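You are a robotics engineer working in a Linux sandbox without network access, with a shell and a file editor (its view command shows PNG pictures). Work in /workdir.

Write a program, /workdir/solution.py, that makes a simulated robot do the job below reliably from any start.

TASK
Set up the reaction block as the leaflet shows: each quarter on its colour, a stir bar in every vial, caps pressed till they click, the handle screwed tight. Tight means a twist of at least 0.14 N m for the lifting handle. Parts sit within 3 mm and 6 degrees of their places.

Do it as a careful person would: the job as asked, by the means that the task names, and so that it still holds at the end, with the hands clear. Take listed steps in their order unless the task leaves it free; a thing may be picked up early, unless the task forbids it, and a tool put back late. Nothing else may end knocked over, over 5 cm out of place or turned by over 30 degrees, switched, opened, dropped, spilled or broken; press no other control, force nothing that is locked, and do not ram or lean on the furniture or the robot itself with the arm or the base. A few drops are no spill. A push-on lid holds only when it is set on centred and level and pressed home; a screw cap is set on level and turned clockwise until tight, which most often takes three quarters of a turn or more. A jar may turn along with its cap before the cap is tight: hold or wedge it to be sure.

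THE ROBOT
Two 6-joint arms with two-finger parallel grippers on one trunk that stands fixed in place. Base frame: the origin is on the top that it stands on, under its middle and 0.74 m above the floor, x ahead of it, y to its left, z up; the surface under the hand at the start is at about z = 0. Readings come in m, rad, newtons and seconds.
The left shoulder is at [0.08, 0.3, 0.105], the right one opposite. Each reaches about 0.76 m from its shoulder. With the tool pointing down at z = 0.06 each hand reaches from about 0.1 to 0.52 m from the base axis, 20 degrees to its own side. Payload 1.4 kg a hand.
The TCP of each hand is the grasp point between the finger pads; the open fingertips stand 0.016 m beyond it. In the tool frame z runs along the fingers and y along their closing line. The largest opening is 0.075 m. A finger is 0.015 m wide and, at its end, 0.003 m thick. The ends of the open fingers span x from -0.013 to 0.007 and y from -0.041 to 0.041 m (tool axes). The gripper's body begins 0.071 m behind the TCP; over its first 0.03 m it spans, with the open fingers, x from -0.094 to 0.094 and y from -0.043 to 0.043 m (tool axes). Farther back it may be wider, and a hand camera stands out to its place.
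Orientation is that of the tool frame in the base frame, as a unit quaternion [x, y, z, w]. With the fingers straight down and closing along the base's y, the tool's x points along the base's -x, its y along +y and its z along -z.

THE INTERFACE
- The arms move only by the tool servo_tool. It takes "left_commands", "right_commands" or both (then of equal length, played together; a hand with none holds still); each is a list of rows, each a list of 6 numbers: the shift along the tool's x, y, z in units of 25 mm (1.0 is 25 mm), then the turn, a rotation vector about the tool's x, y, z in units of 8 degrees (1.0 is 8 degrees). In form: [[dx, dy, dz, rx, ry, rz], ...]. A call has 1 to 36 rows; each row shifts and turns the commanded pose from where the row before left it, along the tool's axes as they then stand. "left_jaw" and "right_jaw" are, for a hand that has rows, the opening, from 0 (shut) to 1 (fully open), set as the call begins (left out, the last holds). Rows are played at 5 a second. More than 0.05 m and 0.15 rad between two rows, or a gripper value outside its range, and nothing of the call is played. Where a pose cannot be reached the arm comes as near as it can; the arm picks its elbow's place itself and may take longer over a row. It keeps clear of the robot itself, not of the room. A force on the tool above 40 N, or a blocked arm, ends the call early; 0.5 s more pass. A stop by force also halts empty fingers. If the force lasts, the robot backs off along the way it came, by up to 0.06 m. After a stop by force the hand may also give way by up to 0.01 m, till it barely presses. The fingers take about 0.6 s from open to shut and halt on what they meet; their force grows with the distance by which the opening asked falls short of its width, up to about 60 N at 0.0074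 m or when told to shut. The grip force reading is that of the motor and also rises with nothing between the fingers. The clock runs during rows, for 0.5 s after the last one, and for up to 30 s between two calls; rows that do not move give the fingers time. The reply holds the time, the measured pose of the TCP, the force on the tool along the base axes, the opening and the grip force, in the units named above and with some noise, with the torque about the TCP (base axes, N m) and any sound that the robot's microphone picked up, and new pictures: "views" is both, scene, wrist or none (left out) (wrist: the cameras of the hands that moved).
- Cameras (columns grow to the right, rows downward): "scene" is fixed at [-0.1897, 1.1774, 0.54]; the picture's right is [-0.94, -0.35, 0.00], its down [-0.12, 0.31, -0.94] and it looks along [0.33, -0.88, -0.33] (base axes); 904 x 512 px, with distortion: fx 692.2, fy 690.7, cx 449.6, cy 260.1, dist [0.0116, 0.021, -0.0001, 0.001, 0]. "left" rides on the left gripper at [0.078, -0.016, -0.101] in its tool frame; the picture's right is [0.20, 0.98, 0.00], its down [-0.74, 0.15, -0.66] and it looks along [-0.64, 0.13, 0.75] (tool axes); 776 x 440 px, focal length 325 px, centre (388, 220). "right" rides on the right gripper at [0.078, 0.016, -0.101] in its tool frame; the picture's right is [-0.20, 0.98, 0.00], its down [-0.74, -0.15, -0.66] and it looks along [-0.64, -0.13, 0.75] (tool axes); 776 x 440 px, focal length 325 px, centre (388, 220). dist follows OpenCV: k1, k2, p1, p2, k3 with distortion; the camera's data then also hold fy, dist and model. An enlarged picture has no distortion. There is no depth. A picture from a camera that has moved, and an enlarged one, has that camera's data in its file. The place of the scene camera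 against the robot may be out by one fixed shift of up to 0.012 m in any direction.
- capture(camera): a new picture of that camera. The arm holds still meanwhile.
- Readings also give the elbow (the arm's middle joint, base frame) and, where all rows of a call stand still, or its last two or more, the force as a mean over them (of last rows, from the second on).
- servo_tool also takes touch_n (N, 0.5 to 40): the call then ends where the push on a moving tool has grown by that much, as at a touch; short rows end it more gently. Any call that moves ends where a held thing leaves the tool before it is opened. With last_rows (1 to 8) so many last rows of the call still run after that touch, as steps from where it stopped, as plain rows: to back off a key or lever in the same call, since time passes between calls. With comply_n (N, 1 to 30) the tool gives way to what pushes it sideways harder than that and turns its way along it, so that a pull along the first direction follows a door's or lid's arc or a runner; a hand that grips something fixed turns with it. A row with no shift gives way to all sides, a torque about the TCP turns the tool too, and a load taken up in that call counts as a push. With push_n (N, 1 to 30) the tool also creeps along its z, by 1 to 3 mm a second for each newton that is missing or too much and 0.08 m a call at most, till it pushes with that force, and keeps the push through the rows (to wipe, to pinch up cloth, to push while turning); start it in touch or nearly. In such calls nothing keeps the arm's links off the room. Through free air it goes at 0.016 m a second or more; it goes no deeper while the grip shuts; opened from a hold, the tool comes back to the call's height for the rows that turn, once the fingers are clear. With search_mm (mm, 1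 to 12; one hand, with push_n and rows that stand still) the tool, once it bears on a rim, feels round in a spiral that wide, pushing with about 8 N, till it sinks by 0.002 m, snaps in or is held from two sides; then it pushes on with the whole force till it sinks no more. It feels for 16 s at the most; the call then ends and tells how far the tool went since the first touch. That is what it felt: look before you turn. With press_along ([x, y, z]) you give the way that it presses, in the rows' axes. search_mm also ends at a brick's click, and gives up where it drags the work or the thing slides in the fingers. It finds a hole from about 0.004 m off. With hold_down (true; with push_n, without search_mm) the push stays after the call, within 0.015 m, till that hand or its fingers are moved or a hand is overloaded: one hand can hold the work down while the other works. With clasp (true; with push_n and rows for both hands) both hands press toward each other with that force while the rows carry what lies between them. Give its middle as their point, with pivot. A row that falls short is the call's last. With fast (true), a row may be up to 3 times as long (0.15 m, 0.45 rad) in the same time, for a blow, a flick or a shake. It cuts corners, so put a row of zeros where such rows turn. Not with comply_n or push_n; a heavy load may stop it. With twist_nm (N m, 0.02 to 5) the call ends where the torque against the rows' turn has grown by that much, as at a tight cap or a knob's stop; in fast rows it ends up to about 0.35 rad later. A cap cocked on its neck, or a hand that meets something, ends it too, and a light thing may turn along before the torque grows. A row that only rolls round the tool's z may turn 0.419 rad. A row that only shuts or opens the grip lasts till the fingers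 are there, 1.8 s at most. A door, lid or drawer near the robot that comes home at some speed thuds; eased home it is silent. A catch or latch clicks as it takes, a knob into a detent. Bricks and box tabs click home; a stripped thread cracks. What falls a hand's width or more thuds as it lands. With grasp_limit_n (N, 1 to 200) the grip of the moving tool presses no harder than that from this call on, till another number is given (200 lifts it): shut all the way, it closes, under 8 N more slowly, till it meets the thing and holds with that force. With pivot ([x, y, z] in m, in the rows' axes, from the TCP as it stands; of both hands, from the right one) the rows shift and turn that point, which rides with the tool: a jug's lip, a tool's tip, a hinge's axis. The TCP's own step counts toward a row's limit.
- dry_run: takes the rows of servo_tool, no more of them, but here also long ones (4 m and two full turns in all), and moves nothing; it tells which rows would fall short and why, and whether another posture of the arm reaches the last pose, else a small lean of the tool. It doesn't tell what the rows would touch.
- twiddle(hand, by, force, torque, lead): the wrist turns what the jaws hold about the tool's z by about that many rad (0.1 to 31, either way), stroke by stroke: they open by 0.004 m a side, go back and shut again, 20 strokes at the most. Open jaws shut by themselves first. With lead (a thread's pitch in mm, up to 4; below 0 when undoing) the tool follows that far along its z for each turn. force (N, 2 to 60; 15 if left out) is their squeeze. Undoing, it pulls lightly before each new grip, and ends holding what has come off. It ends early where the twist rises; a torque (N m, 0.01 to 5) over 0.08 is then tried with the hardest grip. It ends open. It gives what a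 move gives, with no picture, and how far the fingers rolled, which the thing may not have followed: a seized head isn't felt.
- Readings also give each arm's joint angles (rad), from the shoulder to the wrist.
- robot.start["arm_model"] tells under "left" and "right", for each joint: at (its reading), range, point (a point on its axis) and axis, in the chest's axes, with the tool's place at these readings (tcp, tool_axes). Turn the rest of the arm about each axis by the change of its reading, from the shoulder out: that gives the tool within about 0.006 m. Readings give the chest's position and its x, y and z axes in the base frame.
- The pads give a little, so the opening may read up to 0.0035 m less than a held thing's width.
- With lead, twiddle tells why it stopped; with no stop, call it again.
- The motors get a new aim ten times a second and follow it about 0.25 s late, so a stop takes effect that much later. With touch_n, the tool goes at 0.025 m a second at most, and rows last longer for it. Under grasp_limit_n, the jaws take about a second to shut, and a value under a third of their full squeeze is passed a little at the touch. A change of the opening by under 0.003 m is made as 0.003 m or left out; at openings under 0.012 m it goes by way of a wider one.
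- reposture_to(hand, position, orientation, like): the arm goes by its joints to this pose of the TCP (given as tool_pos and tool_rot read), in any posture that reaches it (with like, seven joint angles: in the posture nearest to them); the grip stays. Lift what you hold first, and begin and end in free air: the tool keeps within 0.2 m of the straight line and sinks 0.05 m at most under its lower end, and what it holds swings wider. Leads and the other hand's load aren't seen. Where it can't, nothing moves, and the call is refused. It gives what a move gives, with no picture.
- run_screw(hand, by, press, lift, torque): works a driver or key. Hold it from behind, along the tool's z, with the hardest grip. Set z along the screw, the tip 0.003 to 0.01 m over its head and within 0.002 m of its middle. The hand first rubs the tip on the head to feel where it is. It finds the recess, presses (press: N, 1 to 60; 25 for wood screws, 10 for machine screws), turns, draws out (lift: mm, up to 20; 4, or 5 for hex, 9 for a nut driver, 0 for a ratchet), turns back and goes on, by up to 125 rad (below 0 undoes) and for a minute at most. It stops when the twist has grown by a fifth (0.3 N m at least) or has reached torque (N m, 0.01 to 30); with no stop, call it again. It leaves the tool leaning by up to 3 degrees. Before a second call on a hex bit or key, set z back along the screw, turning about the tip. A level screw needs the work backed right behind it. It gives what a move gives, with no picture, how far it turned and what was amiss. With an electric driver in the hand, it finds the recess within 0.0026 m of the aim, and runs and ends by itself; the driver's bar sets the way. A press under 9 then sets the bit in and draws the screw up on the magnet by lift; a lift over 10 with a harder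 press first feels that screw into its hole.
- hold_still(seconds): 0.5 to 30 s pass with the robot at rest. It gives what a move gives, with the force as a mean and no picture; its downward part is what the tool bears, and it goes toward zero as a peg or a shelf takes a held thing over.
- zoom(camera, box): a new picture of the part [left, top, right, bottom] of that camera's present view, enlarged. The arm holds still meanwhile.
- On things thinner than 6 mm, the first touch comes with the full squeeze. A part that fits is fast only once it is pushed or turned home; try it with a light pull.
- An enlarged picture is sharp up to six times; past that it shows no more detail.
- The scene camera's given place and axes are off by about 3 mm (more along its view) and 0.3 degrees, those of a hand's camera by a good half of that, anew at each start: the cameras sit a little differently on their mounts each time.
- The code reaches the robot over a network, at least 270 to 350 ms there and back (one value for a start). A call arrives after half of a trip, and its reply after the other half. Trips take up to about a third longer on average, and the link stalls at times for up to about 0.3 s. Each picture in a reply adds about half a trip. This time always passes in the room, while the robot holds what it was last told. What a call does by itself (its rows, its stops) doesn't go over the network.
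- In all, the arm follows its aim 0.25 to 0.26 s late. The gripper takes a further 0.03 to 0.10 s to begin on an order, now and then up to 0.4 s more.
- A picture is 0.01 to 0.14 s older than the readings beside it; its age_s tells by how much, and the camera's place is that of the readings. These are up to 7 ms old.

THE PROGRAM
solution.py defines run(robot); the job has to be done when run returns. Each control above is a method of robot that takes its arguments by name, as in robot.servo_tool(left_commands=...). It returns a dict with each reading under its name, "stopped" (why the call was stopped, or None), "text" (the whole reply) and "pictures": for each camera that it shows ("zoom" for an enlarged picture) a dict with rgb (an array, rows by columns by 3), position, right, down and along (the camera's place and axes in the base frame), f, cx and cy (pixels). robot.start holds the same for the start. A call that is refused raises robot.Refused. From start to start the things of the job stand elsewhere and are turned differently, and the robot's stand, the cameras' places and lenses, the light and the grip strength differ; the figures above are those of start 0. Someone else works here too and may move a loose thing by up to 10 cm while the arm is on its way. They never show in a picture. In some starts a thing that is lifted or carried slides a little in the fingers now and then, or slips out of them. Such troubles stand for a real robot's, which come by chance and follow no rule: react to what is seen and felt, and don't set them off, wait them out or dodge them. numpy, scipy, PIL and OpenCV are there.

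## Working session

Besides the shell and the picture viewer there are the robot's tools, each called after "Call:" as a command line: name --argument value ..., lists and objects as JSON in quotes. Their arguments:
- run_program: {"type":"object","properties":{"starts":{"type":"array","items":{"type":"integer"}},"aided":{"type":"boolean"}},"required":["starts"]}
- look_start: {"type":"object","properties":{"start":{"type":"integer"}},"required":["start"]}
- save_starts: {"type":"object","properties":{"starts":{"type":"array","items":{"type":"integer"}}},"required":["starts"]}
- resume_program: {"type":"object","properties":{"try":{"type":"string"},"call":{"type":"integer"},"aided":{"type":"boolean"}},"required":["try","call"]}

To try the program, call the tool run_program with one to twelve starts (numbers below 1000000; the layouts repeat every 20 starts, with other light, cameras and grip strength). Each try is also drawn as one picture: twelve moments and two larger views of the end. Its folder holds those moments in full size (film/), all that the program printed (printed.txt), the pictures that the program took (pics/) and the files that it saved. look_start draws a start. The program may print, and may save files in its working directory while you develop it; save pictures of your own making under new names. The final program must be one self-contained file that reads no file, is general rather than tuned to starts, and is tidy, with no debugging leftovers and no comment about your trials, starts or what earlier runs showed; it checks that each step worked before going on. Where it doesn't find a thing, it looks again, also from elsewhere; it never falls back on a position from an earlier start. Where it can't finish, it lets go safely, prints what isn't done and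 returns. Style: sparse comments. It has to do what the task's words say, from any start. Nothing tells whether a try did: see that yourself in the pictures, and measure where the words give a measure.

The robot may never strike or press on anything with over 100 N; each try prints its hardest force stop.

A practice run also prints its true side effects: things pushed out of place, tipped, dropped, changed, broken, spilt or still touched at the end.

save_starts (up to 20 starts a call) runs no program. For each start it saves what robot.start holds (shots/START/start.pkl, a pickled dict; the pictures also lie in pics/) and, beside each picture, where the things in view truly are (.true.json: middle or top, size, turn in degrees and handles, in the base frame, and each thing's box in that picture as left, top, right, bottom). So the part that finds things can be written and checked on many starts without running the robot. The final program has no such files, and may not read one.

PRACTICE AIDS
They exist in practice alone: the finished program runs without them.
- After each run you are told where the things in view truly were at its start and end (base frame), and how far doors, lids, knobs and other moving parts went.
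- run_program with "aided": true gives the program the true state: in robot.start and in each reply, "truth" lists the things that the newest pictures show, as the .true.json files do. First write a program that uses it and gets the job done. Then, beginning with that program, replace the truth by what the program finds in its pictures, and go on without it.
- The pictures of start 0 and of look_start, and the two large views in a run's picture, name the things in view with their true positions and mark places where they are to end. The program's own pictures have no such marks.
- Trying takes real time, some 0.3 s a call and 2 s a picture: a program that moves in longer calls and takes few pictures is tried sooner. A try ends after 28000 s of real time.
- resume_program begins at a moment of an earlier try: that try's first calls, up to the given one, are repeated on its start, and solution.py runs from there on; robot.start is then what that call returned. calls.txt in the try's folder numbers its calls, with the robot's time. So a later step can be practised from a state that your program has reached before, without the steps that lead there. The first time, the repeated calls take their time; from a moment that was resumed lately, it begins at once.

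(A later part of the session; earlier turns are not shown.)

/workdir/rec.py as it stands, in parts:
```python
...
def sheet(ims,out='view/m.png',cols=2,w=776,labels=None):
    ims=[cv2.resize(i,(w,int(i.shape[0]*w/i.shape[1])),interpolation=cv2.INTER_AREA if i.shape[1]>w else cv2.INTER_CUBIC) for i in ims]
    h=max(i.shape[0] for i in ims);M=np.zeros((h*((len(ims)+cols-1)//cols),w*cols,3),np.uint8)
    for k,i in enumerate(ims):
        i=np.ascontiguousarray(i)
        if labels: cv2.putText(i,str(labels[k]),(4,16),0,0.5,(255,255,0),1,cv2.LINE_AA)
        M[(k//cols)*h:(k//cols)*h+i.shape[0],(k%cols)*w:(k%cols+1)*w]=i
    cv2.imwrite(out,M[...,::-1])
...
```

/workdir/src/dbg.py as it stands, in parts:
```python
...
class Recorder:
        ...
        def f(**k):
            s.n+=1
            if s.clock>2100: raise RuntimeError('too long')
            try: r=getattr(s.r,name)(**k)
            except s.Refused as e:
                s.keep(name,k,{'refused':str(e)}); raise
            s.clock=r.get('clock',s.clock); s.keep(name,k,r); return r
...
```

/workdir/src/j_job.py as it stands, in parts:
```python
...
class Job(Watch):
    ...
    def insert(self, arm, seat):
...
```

```bash
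cd /workdir; cat src/b_shapes.py; ls runs/017*/ | head -20; cat dev/fn.sh
```

```text
def radius(P):
    return np.hypot(P[..., 0], P[..., 1])


def tube(P, inner, outer, low, high):
    r = radius(P)
    d = np.maximum(r - outer, np.maximum(low - P[..., 2], P[..., 2] - high))
    return np.maximum(d, inner - r) if inner else d


def block(P, low, high):
    return np.maximum(np.subtract(low, P), P - high).max(-1)


def circle(r, z, n, face, paint, centre=(0, 0), start=0.0, span=2 * np.pi):
    """An edge: points, tangents, the way (outward, upward) in which its face lies, and that face's paint."""
    a = start + (np.arange(n) + 0.5) * span / n
    return heading(a) * r + [*centre, z], heading(a + np.pi / 2), heading(a) * face[0] + EZ * face[1], paint


def line(a, b, n, face, paint):
    a, b = np.array(a, float), np.array(b, float)
    return a + (b - a) * np.linspace(0.08, 0.92, n)[:, None], np.tile(unit(b - a), (n, 1)), np.tile(face, (n, 1)), paint


def flanks(eye, r, low, high, n, paint):
    a, half = np.arctan2(eye[1], eye[0]), np.arccos(min(1.0, r / max(radius(eye), 1e-6)))
    return [line(d * r + low * EZ, d * r + high * EZ, n, -d, paint) for d in heading(np.array([a - half, a + half]))]


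INWARD, OUTWARD, UPWARD, DOWNWARD = (-1, 0), (1, 0), (0, 1), (0, -1)
QUADRANT = {"yellow": 0, "green": np.pi / 2, "blue": np.pi, "red": -np.pi / 2}
PLATE, FLOOR, RIM, POST, STUD = 0.066, 0.072, 0.084, 0.106, 0.118
PITCH_CIRCLE = 0.037


def spots(r, z, n):
    return circle(r, z, n, INWARD, None)[0]


class Shape:
    """Lean, spin and rise say how far a resting part may be off its guess, and sway how far it may turn in the fingers.
    Drop is the height of its painted body, fall that from which it may be left to slide into its seat, and play its room there.
    Lead is how far it goes into the seat at first. Lies are the tilts and spins at which it can lie once it has fallen,
    and tips those at which it may be let go on the table, each with the tilt at which it then settles."""
    opaque, symmetric, paint, lean, spin, rise, sway, count = True, True, "steel", 4 * DEG, 1e-4, 0.0035, 1.2 * DEG, 1
    outer, height, drop, fall, play, squeeze, least = 0.0, 0.0, 0.0, 0.0, 0.001, 25, 0.85
    lead, bias, lies, tips = 0.008, 0.0, [(90, 0)], []

    def __init__(self, paint=None):
        self.paint = paint or self.paint
        self.middle = EZ * self.height / 2
        self.bound = np.hypot(self.outer, self.height / 2)

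    def stencil(self):
        """Points of the top face, and points just beside it."""
        return spots(self.outer * 0.6, self.height - 0.002, 8), spots(self.outer + 0.005, self.height - 0.002, 12)

    def hides(self, P):
        return self.distance(P) < -0.0002


class Leaflet(Shape):
    """A board that leans back along x, with the origin in the middle of its foot."""
    outer, height = 0.33, 0.28

    def distance(self, P):
        return np.maximum(block(P, (0, -0.215, -0.1), (0.2, 0.215, self.height)), 0.48 * P[..., 2] - 0.877 * P[..., 0])


class Stirrer(Shape):
    outer, height, symmetric = 0.15, STUD, False

    def edges(self, eye):
        dots = [circle(0.013, FLOOR, 28, INWARD, c, 0.036 * heading(a + np.pi / 4)[:2]) for c, a in QUADRANT.items()]
        return dots + [circle(0.062, RIM - 0.002, 40, OUTWARD, "steel"), circle(0.066, RIM - 0.0003, 40, INWARD, "steel"),
                       circle(0.008, POST - 0.001, 12, INWARD, "steel"), circle(0.002, STUD, 8, INWARD, "steel"),
                       *flanks(eye, 0.008, FLOOR + 0.012, POST, 6, "steel")]

    def distance(self, P):
        rim = np.maximum(tube(P, 0.062, 0.066, PLATE, RIM), (P[..., 2] - RIM + 0.064 - radius(P)) * 0.707)
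        ribs = np.maximum(tube(P, 0, 0.062, PLATE, FLOOR + 0.008), np.minimum(abs(P[..., 0]), abs(P[..., 1])) - 0.0015)
        return np.minimum.reduce([block(P, (-0.125, -0.08, -0.1), (0.081, 0.08, 0.056)), tube(P, 0, 0.077, 0.05, PLATE),
                                  tube(P, 0, 0.066, 0.05, FLOOR), rim, ribs, tube(P, 0, 0.008, FLOOR, POST), tube(P, 0, 0.003, POST, STUD)])


class Ring(Shape):
    inner, outer, height, paint = 0.0666, 0.075, 0.028, "white"
    drop, fall, sway, squeeze, lies = height, 0.012, 5 * DEG, 50, [(12, 0), (24, 0)]

    def stencil(self):
        return spots(0.071, self.height, 24), np.vstack([spots(0.059, self.height, 16), spots(0.083, self.height, 16)])

    def edges(self, eye):
        return [circle(self.outer, 0.0275, 48, INWARD, "white"), circle(self.outer, 0.001, 48, UPWARD, "white"),
                circle(self.inner, 0.026, 48, OUTWARD, "white"), circle(self.inner, 0.0017, 48, UPWARD, "white"),
                *flanks(eye, self.outer, 0, self.height, 4, "white")]

    def distance(self, P):
        return np.maximum(tube(P, self.inner, self.outer, 0, self.height), (P[..., 2] - 0.026 + self.inner - radius(P)) * 0.707)


class Quarter(Shape):
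    """Its origin lies under the vial hole, its x points away from the holder's axis."""
    outer, height, symmetric = 0.044, 0.034, False
    arc, flat, nose, bore, depth = 0.0609, 0.0019, 0.0095, 0.0142, 0.029
    socket, drop, lean, spin = np.array([0.0061, -0.0298]), height, 6 * DEG, 8 * DEG
    fall, sway, squeeze, lead, bias, lies = 0.005, 5 * DEG, 45, 0.011, 0.001, [(90, 135), (90, -135), (180, 0), (90, 0)]
    tips = [(32, 135, 0), (32, -135, 0), (32, 0, 0), (112, 135, 90), (112, -135, 90)]

    def stencil(self):
        P = grid(np.arange(-0.036, 0.037, 0.006), np.arange(-0.051, 0.052, 0.006), [self.height])
        d = self.outline(P)
        return P[(d < -0.002) & (radius(P) > self.bore + 0.002)][::2], P[(d > 0.002) & (d < 0.007)][::2]

    def outline(self, P):
        Q = P + EX * PITCH_CIRCLE
        return np.maximum.reduce([radius(Q) - self.arc, self.nose - Q[..., 0], self.flat - (Q[..., 0] - abs(Q[..., 1])) * 0.7071])

    def corners(self):
        far, near = np.sqrt(self.arc ** 2 - self.flat ** 2), self.nose * np.sqrt(2) - self.flat
        P = np.array([[near, self.flat, 0], [far, self.flat, 0], [self.flat, far, 0], [self.flat, near, 0]])
        return P @ about(2, np.pi / 4) - EX * PITCH_CIRCLE

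    def edges(self, eye):
        C, top, half, paint = self.corners() + EZ * 0.0003, EZ * 0.0333, np.pi / 4 - np.arcsin(self.flat / self.arc), self.paint
        out = [circle(self.arc, z, 14, face, paint, (-PITCH_CIRCLE, 0), -half, 2 * half) for z, face in ((0.0003, UPWARD), (0.0336, INWARD))]
        out += [circle(self.bore, 0.0325, 24, OUTWARD, paint)]
        for i, j, n in ((0, 1, 10), (2, 3, 10), (3, 0, 3)):
            out += [line(C[i], C[j], n, EZ, paint), line(C[i] + top, C[j] + top, n, np.cross(EZ, unit(C[j] - C[i])), paint)]
        out += [line(c, c + top, 5, -unit(c), paint) for c in C]
        if paint == "red":
            out += [circle(0.0025, 0.0325, 10, OUTWARD, paint, self.socket)]
        return out

    def distance(self, P):
        body = np.maximum.reduce([self.outline(P), -P[..., 2], P[..., 2] - 0.0336])
        r = np.minimum(radius(P) - self.bore, radius(P[..., :2] - self.socket) - 0.0025 if self.paint == "red" else 1)
        hole = np.minimum(r, (r + 0.0325 - P[..., 2]) * 0.707)
        return np.maximum(body, -np.maximum(hole, self.height - self.depth - P[..., 2]))


class Handle(Shape):
    outer, height, shaft, neck, paint = 0.014, 0.074, 0.007, 0.0566, "black"
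    drop, play, squeeze, lies = height - neck, 0.0002, 35, [(83.5, 0), (180, 0)]

    def edges(self, eye):
        return [circle(0.0118, self.height, 20, INWARD, "black"), circle(0.0134, self.neck, 24, UPWARD, "black"),
                circle(self.shaft, 0, 20, UPWARD, "shiny"), circle(self.shaft, 0.0135, 20, UPWARD, "shiny"),
                *flanks(eye, 0.0137, self.neck, 0.071, 5, "black"), *flanks(eye, self.shaft, 0, self.neck, 14, "shiny")]

    def distance(self, P):
        return np.minimum(tube(P, 0, self.shaft, 0, 0.07), tube(P, 0, 0.0134, self.neck, self.height))


class Probe(Shape):
    outer, height, rod, neck, paint = 0.0065, 0.1, 0.002, 0.0768, "orange"
    drop, fall, lies = height - neck, 0.012, [(87, 0)]

    def edges(self, eye):
        return [circle(self.outer, 0.098, 16, INWARD, "orange"), circle(self.outer, self.neck, 16, UPWARD, "orange"),
                *flanks(eye, self.outer, self.neck, self.height, 8, "orange"), *flanks(eye, self.rod, 0, self.neck, 18, "steel")]

    def distance(self, P):
        return np.minimum(tube(P, 0, self.rod, 0, self.height), tube(P, 0, self.outer, self.neck, 0.098))


class Vial(Shape):
    outer, height, label, opaque, paint = 0.0137, 0.0617, (0.0378, 0.0478), False, "label"
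    count, lean, fall = 4, 1.5 * DEG, 0.017

    def edges(self, eye):
        return [circle(0.0139, self.label[0], 28, UPWARD, "band"), circle(0.0139, self.label[1], 28, DOWNWARD, "band"),
                circle(self.outer, self.height, 24, INWARD, "shiny"), circle(0.0126, 0.001, 20, INWARD, "shiny"),
                *flanks(eye, 0.0139, *self.label, 4, "band"), *flanks(eye, self.outer, 0, self.height, 12, "shiny")]

    def distance(self, P):
        return tube(P, 0, self.outer, 0, self.height)

    def hides(self, P):
        return tube(P, 0.0121, 0.0136, self.label[0] + 0.002, self.label[1] - 0.0003) < 0


class Cap(Shape):
    outer, height, paint = 0.0169, 0.012, "orange"
    count, lean, drop, play, squeeze = 4, 8 * DEG, height, 0.0005, 35
    lies, tips = [(15, 0), (90, 0), (180, 0)], [(15, 0, 0), (45, 0, 0)]

    def edges(self, eye):
        """An edge is a fold where the faces on both its sides are in sight, and part of the outline elsewhere."""
        out, chamfer = flanks(eye, self.outer, 0, self.height, 3, "rim"), (0.75, 0.66)
        for r, z, faces, fold in ((self.outer, 0.0002, (DOWNWARD, OUTWARD), "fold"), (self.outer, 0.0073, (OUTWARD, OUTWARD), "fine"),
                                  (0.01695, 0.01085, (OUTWARD, chamfer), "fold"), (0.01595, self.height, (chamfer, UPWARD), "fine")):
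            P, along, _, _ = circle(r, z, 32, INWARD, None)
            seen = sum((circle(r, z, 32, face, None)[2] * unit(eye - P)).sum(1) > 0.03 for face in faces)
            out += [(P[i], along[i], unit(self.middle - P[i]), paint) for i, paint in ((seen == 1, "rim"), (seen == 2, fold)) if i.any()]
        return out

    def distance(self, P):
        return np.maximum(tube(P, 0, self.outer, 0, self.height), (radius(P) - self.outer + P[..., 2] - 0.01085) * 0.707)


class Bar(Shape):
    """A short rod along y, with the origin in its middle."""
    outer, thick, symmetric, paint = 0.009, 0.0037, False, "label"
    count, lean, spin, rise, drop, squeeze, least = 4, 2 * DEG, 10 * DEG, 0.0012, 0.002, 12, 1.3

    def stencil(self):
        return grid([0], np.linspace(-0.006, 0.006, 4), [0.001]), spots(1, 0, 12) * [0.008, 0.0135, 0]

    def edges(self, eye):
        R = about(0, -np.pi / 2)
        rod = [circle(0.0025, -self.outer, 10, UPWARD, "label"), circle(0.0025, self.outer, 10, DOWNWARD, "label"),
               *flanks(eye @ R, self.thick, -0.0065, 0.0065, 8, "label")]
        return [(P @ R.T, along @ R.T, face @ R.T, paint) for P, along, face, paint in rod]

    def distance(self, P):
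        return tube(P[..., [2, 0, 1]], 0, self.thick, -self.outer, self.outer)


class Post(Shape):
    def __init__(self, outer, height):
        self.outer, self.height = outer, height
        super().__init__()

    def distance(self, P):
        return tube(P, 0, self.outer, 0, self.height)


def doubts(shift, lean, spin=None, rise=None):
    return np.diag(np.array([shift, shift, rise or shift, lean, lean, spin or lean]) ** 2)


def moved_doubt(doubt, axes, offset):
    """A doubt given along these axes, as it is in the room's axes at a point that far off."""
    A = np.kron(np.eye(2), axes)
    A[:3, 3:] = np.cross(axes.T, offset).T
    return A @ doubt @ A.T


class Part:
    """A thing with its pose: in the room, or in the frame of the tool that holds it."""

    def __init__(self, shape, T, doubt=None):
        self.shape, self.holder, self.local, self.seat, self.tried = shape, None, T, None, None
        self.doubt, self.expected = self.resting_doubt(rise=Shape.rise) if doubt is None else doubt, None

    def resting_doubt(self, shift=0.004, lean=None, rise=None):
        lean, spin = (lean or self.shape.lean, self.shape.spin) if self.T[2, 2] > 0.5 else (3 * DEG, 8 * DEG)
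        return moved_doubt(doubts(shift, lean, spin, rise or self.shape.rise), np.eye(3), self.T[:3, 3] - self.middle)

    @property
    def T(self):
        return self.holder.tool @ self.local if self.holder else self.local

    @T.setter
    def T(self, T):
        self.local = inv(self.holder.tool) @ T if self.holder else T

    @property
    def middle(self):
        return put(self.T, self.shape.middle)

    def pose_in(self, view):
        return view.tool @ self.local if self.holder is view.arm else self.T

    def nudge(self, x):
        self.T = nudged(self.T, x)

    def strayed(self):
        """How far the part is from the pose round which its doubt is centred."""
        if self.expected is None:
            return np.zeros(6)
        return change(self.holder.tool @ self.expected if self.holder else self.expected, self.T)

    def astray(self):
        """Whether it was let go over a seat and is still there, though not seated."""
        return bool(self.tried) and radius((self.T - self.tried.T)[:3, 3]) < 0.02 and self.T[2, 3] > self.tried.T[2, 3] - 0.01

    def hand_to(self, arm):
        T, self.holder = self.T, arm
        self.T = T
        self.expected = self.local if arm else None


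runs/017_start22/:
calls.txt
film
film.png
log.txt
pics
printed.txt
rec.pkl
shot
solution.py
state

runs/017_start24/:
calls.txt
film
film.png
log.txt
pics
printed.txt
rec.pkl
show () 
{ 
    awk -v a=$2 -v b=$3 '{n=substr($1,2)+0; if(n>=a && n<=b) print}' runs/${RUN:-016}_start$1/log.txt | cut -c1-${4:-190}
}
```

```bash
cd /workdir; ls runs/017_start28/shot | tr '\n' ' '; cat runs/017_start28/printed.txt | tail -20; cat rec.py | head -60
```

```text
0057_inspect.jpg 0059_inspect.jpg 0069_seek.jpg 0071_seek.jpg 0073_inspect.jpg 0075_inspect.jpg 0081_register.jpg 0085_register.jpg 0086_register.jpg 0097_verify.jpg 0099_inspect.jpg 0101_inspect.jpg 0104_seek.jpg 0106_inspect.jpg 0108_inspect.jpg 0116_register.jpg 0119_register.jpg 0121_register.jpg 0127_verify.jpg 0129_inspect.jpg 0131_inspect.jpg 0138_register.jpg 0142_register.jpg 0144_register.jpg 0145_register.jpg 0153_verify.jpg 0155_inspect.jpg 0163_register.jpg 0165_register.jpg 0168_register.jpg 0174_verify.jpg 0176_inspect.jpg 0178_inspect.jpg 0185_register.jpg 0188_register.jpg 0190_register.jpg 0198_verify.jpg 0200_inspect.jpg 0202_inspect.jpg 0210_register.jpg 0212_register.jpg 0213_register.jpg 0268_inspect.jpg 0270_inspect.jpg 0280_register.jpg 0283_register.jpg 0296_verify.jpg 0298_inspect.jpg 0300_inspect.jpg 0310_inspect.jpg 0318_register.jpg 0321_register.jpg 0334_verify.jpg 0337_inspect.jpg 0339_inspect.jpg 0347_register.jpg 0351_register.jpg 0354_register.jpg 0365_verify.jpg 0367_inspect.jpg 0369_inspect.jpg 0375_register.jpg 0378_register.jpg 0381_register.jpg 0392_verify.jpg 0396_inspect.jpg 0398_inspect.jpg 0410_register.jpg 0413_register.jpg 0414_register.jpg 0422_bar.jpg 0424_inspect.jpg 0426_inspect.jpg 0437_inspect.jpg 0440_seek.jpg 0442_inspect.jpg 0444_inspect.jpg 0454_seek.jpg 0456_inspect.jpg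 0459_seek.jpg 0461_seek.jpg 0463_seek.jpg 0465_inspect.jpg 0467_inspect.jpg 0476_inspect.jpg 0479_seek.jpg 0481_inspect.jpg 0483_inspect.jpg 0490_inspect.jpg 0492_inspect.jpg 0502_inspect.jpg 0504_inspect.jpg 0510_inhand.jpg 0519_inspect.jpg 0529_register.jpg 0533_register.jpg 0536_register.jpg 0544_bar.jpg 0547_inspect.jpg 0549_inspect.jpg 0555_inspect.jpg 0562_inspect.jpg 0572_inspect.jpg 0580_inspect.jpg 0582_inspect.jpg 0592_inspect.jpg 0603_inspect.jpg 0605_inspect.jpg 0612_inspect.jpg 0620_inspect.jpg 0622_inspect.jpg 0631_inspect.jpg 0633_inspect.jpg 0642_inspect.jpg 0651_inspect.jpg 0653_inspect.jpg Stopped because the grip failed. Not done: stir bars, caps, temperature probe.
import pickle, cv2, numpy as np
def load(d):
    out=[]
    with open(d+'/rec.pkl','rb') as f:
        while True:
            try: out.append(pickle.load(f))
            except (EOFError,pickle.UnpicklingError): break
    return out
def rgb(p): return cv2.imdecode(p['png'],1)[...,::-1].copy()
def sheet(ims,out='view/m.png',cols=2,w=776,labels=None):
    ims=[cv2.resize(i,(w,int(i.shape[0]*w/i.shape[1])),interpolation=cv2.INTER_AREA if i.shape[1]>w else cv2.INTER_CUBIC) for i in ims]
    h=max(i.shape[0] for i in ims);M=np.zeros((h*((len(ims)+cols-1)//cols),w*cols,3),np.uint8)
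    for k,i in enumerate(ims):
        i=np.ascontiguousarray(i)
        if labels: cv2.putText(i,str(labels[k]),(4,16),0,0.5,(255,255,0),1,cv2.LINE_AA)
        M[(k//cols)*h:(k//cols)*h+i.shape[0],(k%cols)*w:(k%cols+1)*w]=i
    cv2.imwrite(out,M[...,::-1])
if __name__=='__main__':
    import sys
    R=load(sys.argv[1]);ims=[];lab=[]
    for a in sys.argv[4:]:
        for n in (range(int(a.split('-')[0]),int(a.split('-')[1])+1) if '-' in a else [int(a)]):
            for c,p in R[n][4].items(): ims.append(rgb(p));lab.append('%d %s'%(n,c))
    sheet(ims,cols=int(sys.argv[2]),w=int(sys.argv[3]),labels=lab)
```

View /workdir/runs/017_start28/film.png

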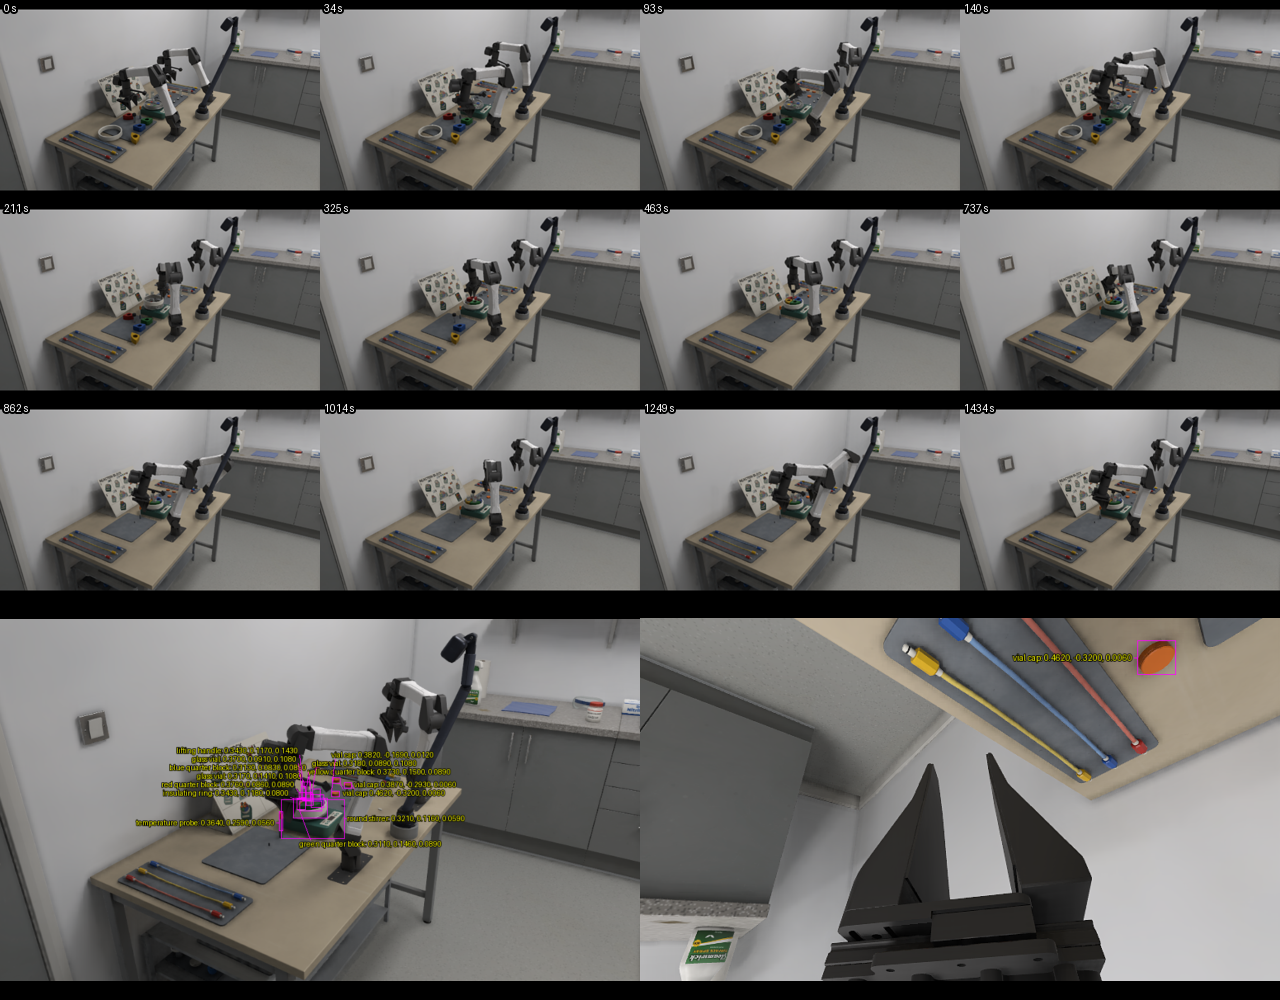

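```bash
cd /workdir; cat > dev/ms.py <<'E'
import sys,glob,cv2
sys.path.insert(0,'/workdir')
import rec
d,cols,w=sys.argv[1],int(sys.argv[2]),int(sys.argv[3])
fs=[f for n in sys.argv[4:] for f in sorted(glob.glob('/workdir/runs/%s/shot/%04d_*'%(d,int(n))))]
rec.sheet([cv2.imread(f)[...,::-1] for f in fs],'/workdir/view/m.png',cols,w,[f.split('/')[-1] for f in fs])
E
python3 dev/ms.py 017_start28 3 520 424 426 437 440 442 444 454 456 465 467 476 479; sed -n '427,436p' runs/017_start28/calls.txt | cut -c1-250
```

```text
427 973.3 s servo_tool
428 974.5 s servo_tool
429 976.0 s servo_tool
430 977.3 s servo_tool
431 979.1 s servo_tool
432 980.4 s servo_tool
433 981.8 s servo_tool
434 982.9 s servo_tool
435 984.8 s servo_tool
436 990.7 s servo_tool
```

View /workdir/view/m.png

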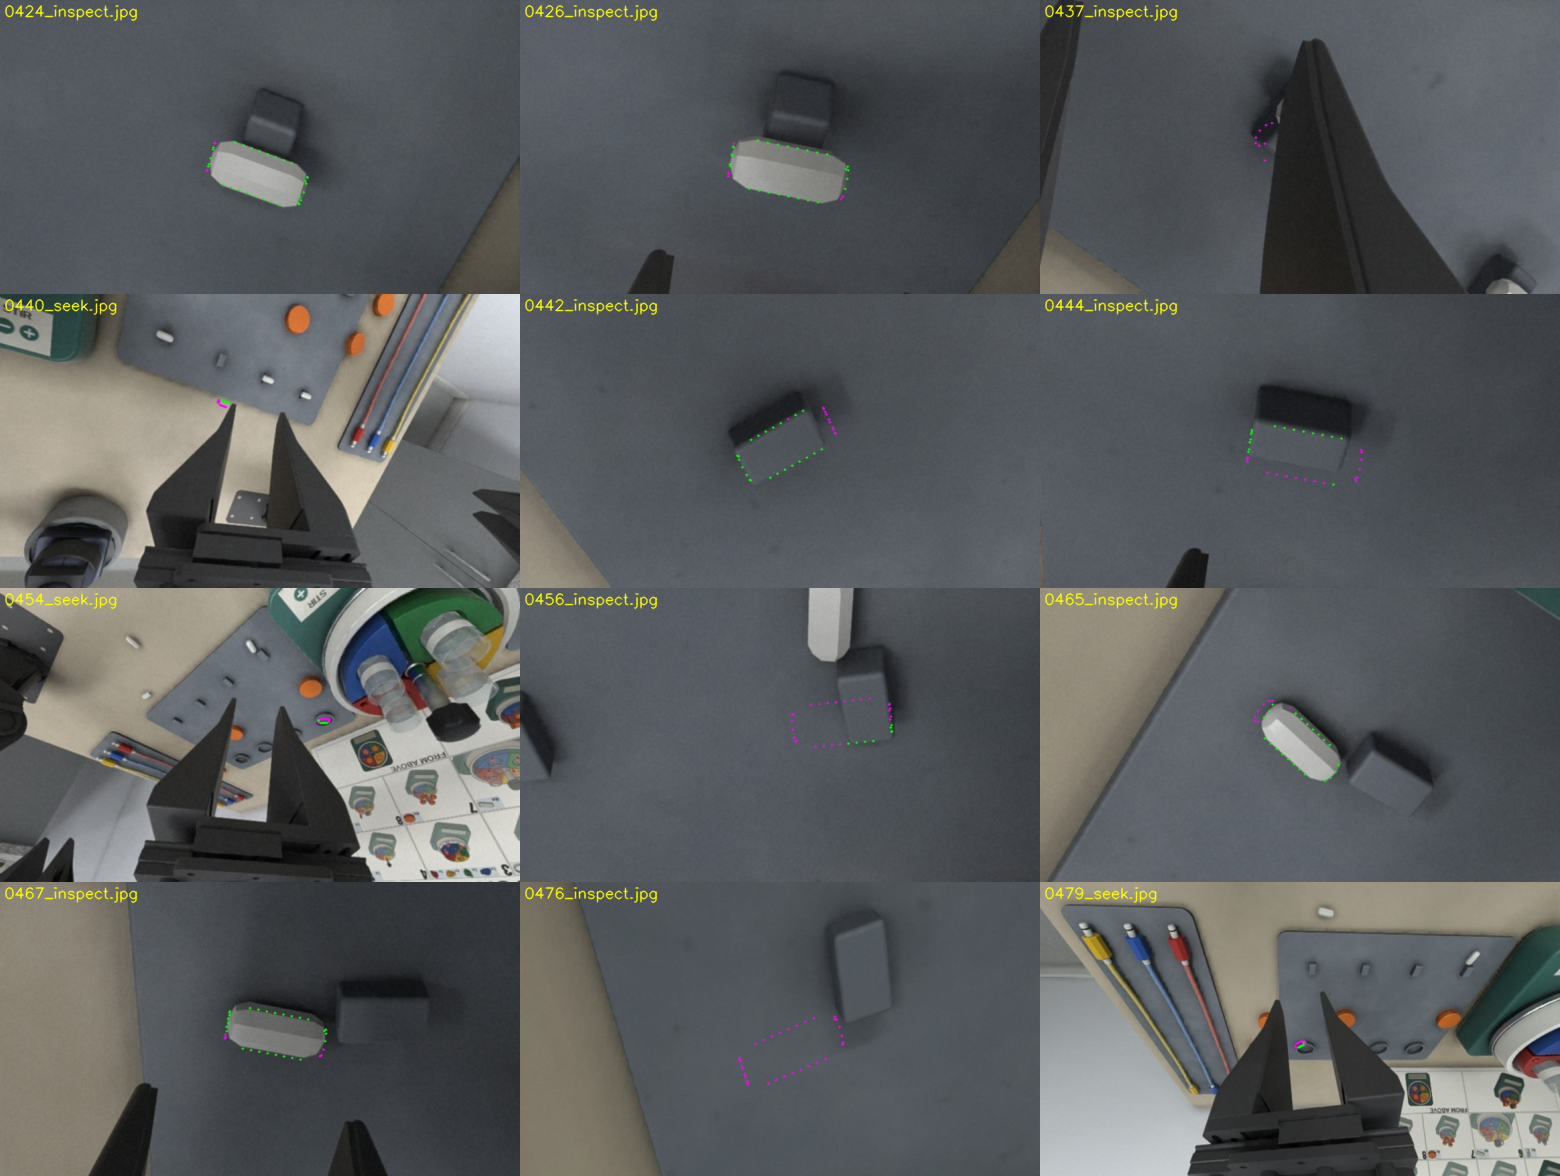

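```bash
cd /workdir; python3 dev/ms.py 017_start28 3 520 483 492 504 519 549 562 572 582 605 622 633 653; source dev/fn.sh; RUN=017 show 28 580 700 200 | grep -v inspect; cat src/e_arm.py
```

```text
[586 1271 cpu84] at grasp [-0.31  -1.995  7.522] [-0.31  -1.995  7.522] [-0.2  -3.3   5.4   0.01  0.08  0.02]
[588 1275 cpu84] gap 0.0 0.018
[590 1278 cpu84] TROUBLE the grip failed
[590 1278 cpu84] PLAN Bar label 6.1236 left [269.613 -28.53   10.812] tilt 0.0 relay [276.  464.    9.7]
[596 1288 cpu85] at grasp [-0.171 -1.651  6.703] [-0.171 -1.651  6.703] [ 0.7  -2.8   6.3   0.06  0.02  0.01]
[598 1292 cpu85] gap 0.0 0.018
[600 1295 cpu85] TROUBLE the grip failed
[600 1295 cpu85] PLAN Bar label 6.5516 right [271.917 -28.411  10.881] tilt 15.0 relay [ 288.  -148.     9.7]
[608 1315 cpu86] at grasp [-2.098 -2.608  8.349] [-2.098 -2.608  8.349] [-1.1  -1.4   7.7  -0.09  0.03  0.03]
[610 1318 cpu86] TROUBLE the grip failed
[610 1318 cpu87] PLAN Bar label 6.4539 right [271.874 -26.99    9.934] tilt 37.5  [372.74   76.653 146.379]
[614 1325 cpu87] at grasp [-2.562 -5.232  7.407] [-2.562 -5.232  7.407] [ -5.6  -11.1    8.8   -0.05  -0.14  -0.07]
[617 1329 cpu87] TROUBLE the grip failed
[617 1329 cpu88] PLAN Bar label 7.1807 left [273.688 -23.875  14.096] tilt 7.5 relay [276.  464.    9.7]
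[624 1348 cpu88] at grasp [-1.44  -2.966  5.58 ] [-1.44  -2.966  5.58 ] [ 0.3  -5.5   5.6   0.05  0.04  0.01]
[626 1352 cpu88] gap 0.0 0.018
[628 1356 cpu88] TROUBLE the grip failed
[628 1356 cpu89] PLAN Bar label 7.3653 right [274.952 -27.602  10.577] tilt 37.5  [372.74   76.653 146.379]
[637 1378 cpu90] at grasp [-2.453 -6.803  6.577] [-2.453 -6.803  6.577] [ -5.   -11.5    8.9   -0.05  -0.12  -0.03]
[640 1382 cpu90] TROUBLE the grip failed
[640 1382 cpu91] PLAN Bar label 8.0729 right [275.722 -22.656  13.653] tilt 45.0  [372.74   76.653 146.379]
[645 1391 cpu91] at grasp [-1.695 -6.587  4.968] [-1.695 -6.587  4.968] [ -6.3  -11.1    7.7   -0.01  -0.13  -0.05]
[648 1396 cpu91] TROUBLE the grip failed
[648 1396 cpu92] PLAN Bar label 8.0914 left [277.324 -23.009  13.387] tilt 7.5 relay [276.  464.    9.7]
[658 1419 cpu93] at grasp [-1.953 -2.371  5.917] [-1.953 -2.371  5.917] [-0.6  -2.6   5.8  -0.05  0.07  0.03]
[660 1423 cpu93] gap 0.0 0.018
[662 1426 cpu93] TROUBLE the grip failed
[662 1426 cpu93] Traceback (most recent call last):
[664 1434 cpu93] DONE


DOWN, CLOCKWISE = -np.eye(6)[[2, 5]]
# Doubt about each joint's zero, its sag under gravity and its play, and about the camera's mount.
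MODEL_DOUBT = np.r_[[3 * DEG] * 6, np.array([1e-4, 0.04, 0.04, 0.15, 0.4, 0.2]) * DEG, np.array([0.06] + [0.03] * 5) * DEG,
                    [0.0015] * 3, [0.25 * DEG] * 3]
MODEL_USUAL = np.r_[np.zeros(6), np.array([0, 0.07, 0.04, 0.3, 0.7, 0.3]) * DEG, np.array([0.12] + [0.03] * 5) * DEG, np.zeros(6)]


def torques(base, q, point, wrench):
    """What a force and a torque at that point do to each joint."""
    upper, fore, wrist, tool = links(base, q)
    yaw_point = put(wrist, EX * WRIST)
    points = np.array([base, upper[:3, 3], fore[:3, 3], wrist[:3, 3], yaw_point, yaw_point])
    axes = np.array([EZ, upper[:3, 1], upper[:3, 1], upper[:3, 1], wrist[:3, 2], tool[:3, 2]])
    return ((np.cross(np.asarray(point)[..., None, :] - points, wrench[:3]) + wrench[3:]) * axes).sum(-1)


def gravity_torques(base, q):
    upper, fore, wrist, tool = links(base, q)
    centres = [(upper + fore)[:3, 3] / 2, (fore + wrist)[:3, 3] / 2, put(wrist, EX * WRIST), put(tool, np.array([-0.035, 0, -0.09]))]
    masses = np.array([1.2, 1.0, 0.5, 0.9])[:, None] * (np.arange(6) <= np.array([1, 2, 3, 5])[:, None])
    return (masses * torques(base, q, centres, 9.8 * DOWN)).sum(0)


class Model:
    """Where the hand and its camera truly are, given what the motors read."""

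    def __init__(self, name, start):
        self.name, self.side = name, 1 if name == "left" else -1
        self.base = np.array([0.06, 0.3 * self.side, 0])
        self.mount = pose([0.0776, -0.016 * self.side, -0.101], about(2, (90 - 11.72 * self.side) * DEG) @ about(0, -41.07 * DEG))
        self.params, self.link, self.drift, self.balance = MODEL_USUAL.copy(), None, np.zeros(6), np.ones(3, np.float32)
        self.read(start)
        picture = start["pictures"][name]
        self.optics, view = (picture["f"], picture["cx"], picture["cy"]), View(picture, self)
        fingers = np.median(view.smooth[cv2.erode(np.uint8(~view.free), np.ones((15, 15))) > 0], axis=0) + 1
        self.balance = np.float32(fingers.mean() / fingers)

    def read(self, reply):
        a = reply[self.name + "_joint angles"]
        self.q = np.array([-self.side * a[0], a[1], a[3], a[4], self.side * (a[5] - np.pi / 2), -self.side * a[6]])
        self.link = self.q if self.link is None else np.clip(self.link, self.q - 0.002, self.q + 0.002)
        self.gap = reply[self.name + "_finger_gap"]
        self.wrench = np.r_[reply[self.name + "_force"], reply[self.name + "_wrist_torque"]]

    def joints(self):
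        return self.q, gravity_torques(self.base, self.q), (self.q - self.link) / 0.002

    def true_angles(self, joints):
        q, torque, play = joints
        return q + self.params[:6] + self.params[6:12] * torque - self.params[12:18] * play + self.drift

    def true_pose(self, joints):
        return forward(self.base, self.true_angles(joints))

    @property
    def angles(self):
        return self.true_angles(self.joints())

    @property
    def tool(self):
        return forward(self.base, self.angles)

    @property
    def lens(self):
        return nudged(self.mount, self.params[18:])


def calibrate(arms, stirrer, sightings):
    """Fits both arms' models and the stirrer's place to the camera poses that were measured against the stirrer."""
    start, n = stirrer.T, len(MODEL_USUAL)
    doubt = np.r_[MODEL_DOUBT, MODEL_DOUBT, 0.1, 0.1, 0.001, 0.1 * DEG, 0.1 * DEG, 1.0]

    def misfit(x):
        for k, arm in enumerate(arms):
            arm.params = MODEL_USUAL + (x * doubt)[k * n:k * n + n]
        stirrer.T = nudged(start, (x * doubt)[-6:])
        return np.array([weight @ change(arm.true_pose(joints) @ arm.lens, stirrer.T @ seen) for arm, joints, seen, weight in sightings])

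    x = np.r_[np.concatenate([arm.params - MODEL_USUAL for arm in arms]), np.zeros(6)] / doubt
    for scale in (30, 10, 4, 4):
        r = misfit(x)
        trust = 1 / np.sqrt(1 + (norm(r) / scale) ** 2)[:, None]
        J = np.array([((misfit(x + 1e-4 * e) - r) * trust).ravel() / 1e-4 for e in np.eye(len(x))]).T
        x = x - np.linalg.solve(J.T @ J + np.eye(len(x)), J.T @ (r * trust).ravel() + x)
    return norm(misfit(x))


def sighting(view, stirrer):
    noise = view.spread * 2 + np.diag(np.repeat([0.0004, 0.08 * DEG], 3) ** 2)
    return view.arm, view.joints, inv(stirrer.T) @ view.cam, np.linalg.inv(np.linalg.cholesky(noise))


FRICTION = np.array([4.7, 8.5, 9.2, 6.5, 4, 4.7]) * 1e-3
LEAST_MOVE = np.array([0.8, 0.8, 0.9, 1.3, 1.8, 4]) * 1e-3
SAG = np.array([0, 0, -0.002, 0, 0, 0])
STIFFNESS = np.array([80, 80, 80, 10, 10, 10])
OPEN = 0.075


class Trouble(Exception):
    pass


class Slipped(Exception):
    pass


def eased(length, step):
    """Marks along a way, with the steps short at its start and shorter still at its end."""
    for n in itertools.count(1):
        steps = np.minimum(step, np.minimum(0.014 * np.arange(1, n + 1), 0.003 * 2.3 ** np.arange(n)[::-1].clip(0, 9)))
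        if steps.sum() >= length:
            return np.r_[0, np.cumsum(steps)] * length / steps.sum()


class Arm(Model):
    """Moves along paths of true joint angles, and learns how far its joints trail their commands."""

    def __init__(self, cell, name):
        super().__init__(name, cell.robot.start)
        self.cell, self.held, self.jaw, self.stopped, self.aim, self.failed = cell, None, OPEN, None, None, []
        self.command, self.strain, self.sense = self.q.copy(), 0, np.zeros(6)
        self.sag, self.friction = SAG.copy(), FRICTION.copy()

    def motor_angles(self, q):
        return q - self.params[:6] - self.params[6:12] * gravity_torques(self.base, q - self.params[:6]) - self.drift

    def leeway(self, q):
        return leeway(q - self.params[:6]) - 0.02

    def give(self, q, wrench, point=np.zeros(3)):
        """How far the joints yield when that point of the tool's frame exerts this force and torque."""
        return torques(self.base, q, put(forward(self.base, q), point), wrench) / STIFFNESS

    def strides(self, path):
        """The shift and the turn of the tool from each point of a path to the next."""
        tools = forward(self.base, path)
        D = inv(tools[:-1]) @ tools[1:]
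        return D[:, :3, 3], turn_of(D[:, :3, :3])

    def play(self, commands, jaw=None, **options):
        if jaw is not None:
            self.jaw, options[self.name + "_jaw"] = jaw, float(np.clip(jaw / OPEN, 0, 1))
        marks = np.vstack([self.command, np.clip(commands, LOW - 0.1 * np.eye(6)[2], HIGH - 0.004)])
        shifts, turns = self.strides(marks)
        splits = np.maximum(norm(shifts) / 0.046, norm(turns) / 0.143).astype(int)
        commands = np.vstack([np.linspace(a, b, n + 2)[1:] for a, b, n in zip(marks, marks[1:], splits)])
        for k in range(0, len(commands), 36):
            shifts, turns = self.strides(np.vstack([self.command, commands[k:k + 36]]))
            reply = self.cell.call("servo_tool", **{self.name + "_commands": np.c_[shifts / 0.025, turns / (8 * DEG)].tolist()}, **options)
            self.command = commands[k:k + 36][-1]
            self.stopped = reply["stopped"] or next((f"out of reach: {reply[key]}" for key in reply if "out of reach" in key), None)
            if self.stopped:
                log('STOPPED', self.stopped[:130])
                self.command, self.strain, self.sense = self.q.copy(), 0, np.zeros(6)
                break
        if self.held and (self.gap < self.held_gap - 0.005 or "left the tool" in (self.stopped or "")):
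            raise Slipped("a part slipped out of the fingers")

    def bear(self, q, strain, step=0.006):
        """Commands these motor angles and some more, whether or not the arm can follow."""
        command, self.strain, self.sense = q + self.sag + strain, strain, np.zeros(6)
        shifts, turns = self.strides(np.array([self.command, command]))
        self.play(np.linspace(self.command, command, 2 + int(max(norm(shifts[0]), 0.25 * norm(turns[0])) / step))[1:])

    def follow(self, path, step=0.035, free=True, push=0, **options):
        path = np.vstack([self.angles, path])
        shifts, turns = self.strides(path)
        effort = np.maximum.reduce([norm(shifts), norm(turns) * 0.28, abs(np.diff(path, axis=0)).max(1) * 0.28])
        time = np.r_[0, np.cumsum(effort + 1e-9)]
        path = np.array([np.interp(eased(time[-1], step), time, column) for column in path.T]).T
        idle = self.q + self.sag
        command = np.clip(self.command - self.strain, idle - 1.5 * self.friction, idle + 1.5 * self.friction)
        commands, rest, sense = [], path[0], np.zeros(6)
        for q in path[1:]:
            moves = abs(q - rest) > LEAST_MOVE
            sense, rest = np.where(moves, np.sign(q - rest), sense), np.where(moves, q, rest)
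            command = np.where(moves, self.motor_angles(q) + self.sag + sense * (self.friction + self.params[12:18]), command)
            self.strain = self.give(q, push * DOWN, self.held.local[:3, 3]) if push else 0
            commands.append(command + self.strain)
        self.sense = np.where(sense, sense, self.sense)
        self.play(np.array(commands), **options)
        if free and not self.stopped:
            self.learn(sense)

    def glide(self, T, step=0.012, **options):
        """Moves the tool in a straight line. Where the wrist is at its end, the tool leans instead."""
        start = self.tool
        d = change(start, T)
        shares = np.linspace(0, 1, 2 + int(max(norm(d[:3]) / 0.005, norm(d[3:]) / 0.03)))[1:]
        tools = np.array([nudged(start, d * s) for s in shares])
        q = inverse(self.base, tools)
        q[:, 3] = np.minimum(q[:, 3], HIGH[3] + self.params[3] - 0.01)
        self.follow(inverse(self.base, pose(tools[:, :3, 3], forward(self.base, q)[:, :3, :3])), step, **options)

    def miss(self, T, point):
        """How far a point of the tool's frame is from where it would be with the tool at T."""
        return put(self.tool, point) - put(T, point)

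    def trim(self, T):
        """Adds what is missing to the command. A joint that has to turn back first crosses most of its band of friction."""
        error = np.clip(inverse(self.base, T) - self.angles, -0.03, 0.03)
        sense = np.sign(error) * (abs(error) > LEAST_MOVE)
        command = self.command + abs(sense) * (0.7 * error + (sense - self.sense) * (0.75 * self.friction + self.params[12:18]))
        self.sense = np.where(sense, sense, self.sense)
        self.play(np.linspace(self.command, command, 3)[1:])

    def settle(self, T, point=np.zeros(3), within=0.001, tries=3):
        for k in range(tries):
            miss = self.miss(T, point)
            if norm(miss * [1, 1, 0.5]) > within:
                (self.glide if norm(miss) > 0.003 and k < 2 else self.trim)(T)

    def relax(self):
        self.bear(self.q, 0, 0.012)

    def grip(self, opening, **options):
        self.play(self.command[None], opening, **options)

    def align(self, view):
        self.drift = self.drift + inverse(self.base, view.tool) - self.true_angles(view.joints)
        view.update()

    def learn(self, sense):
        surplus = np.clip(self.command - self.q - self.sag - sense * self.friction, -0.007, 0.007) * abs(sense)
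        self.sag += 0.5 * surplus
        self.friction = np.clip(self.friction + 0.15 * sense * surplus, 0.5 * FRICTION, 1.6 * FRICTION)
        excess = self.sag - np.clip(self.sag, SAG - 0.006, SAG + 0.006)
        self.sag, self.command = self.sag - excess, self.command - excess

    def wariness(self, tools):
        """Added costs for tool poses like those at which something has gone wrong."""
        return sum(0.9 * ramp(norm(((tools - T)[..., :3, :] * [1, 1, 1, 8]).reshape(tools.shape[:-2] + (12,))), 0.7, 0.2) for T in self.failed)
```

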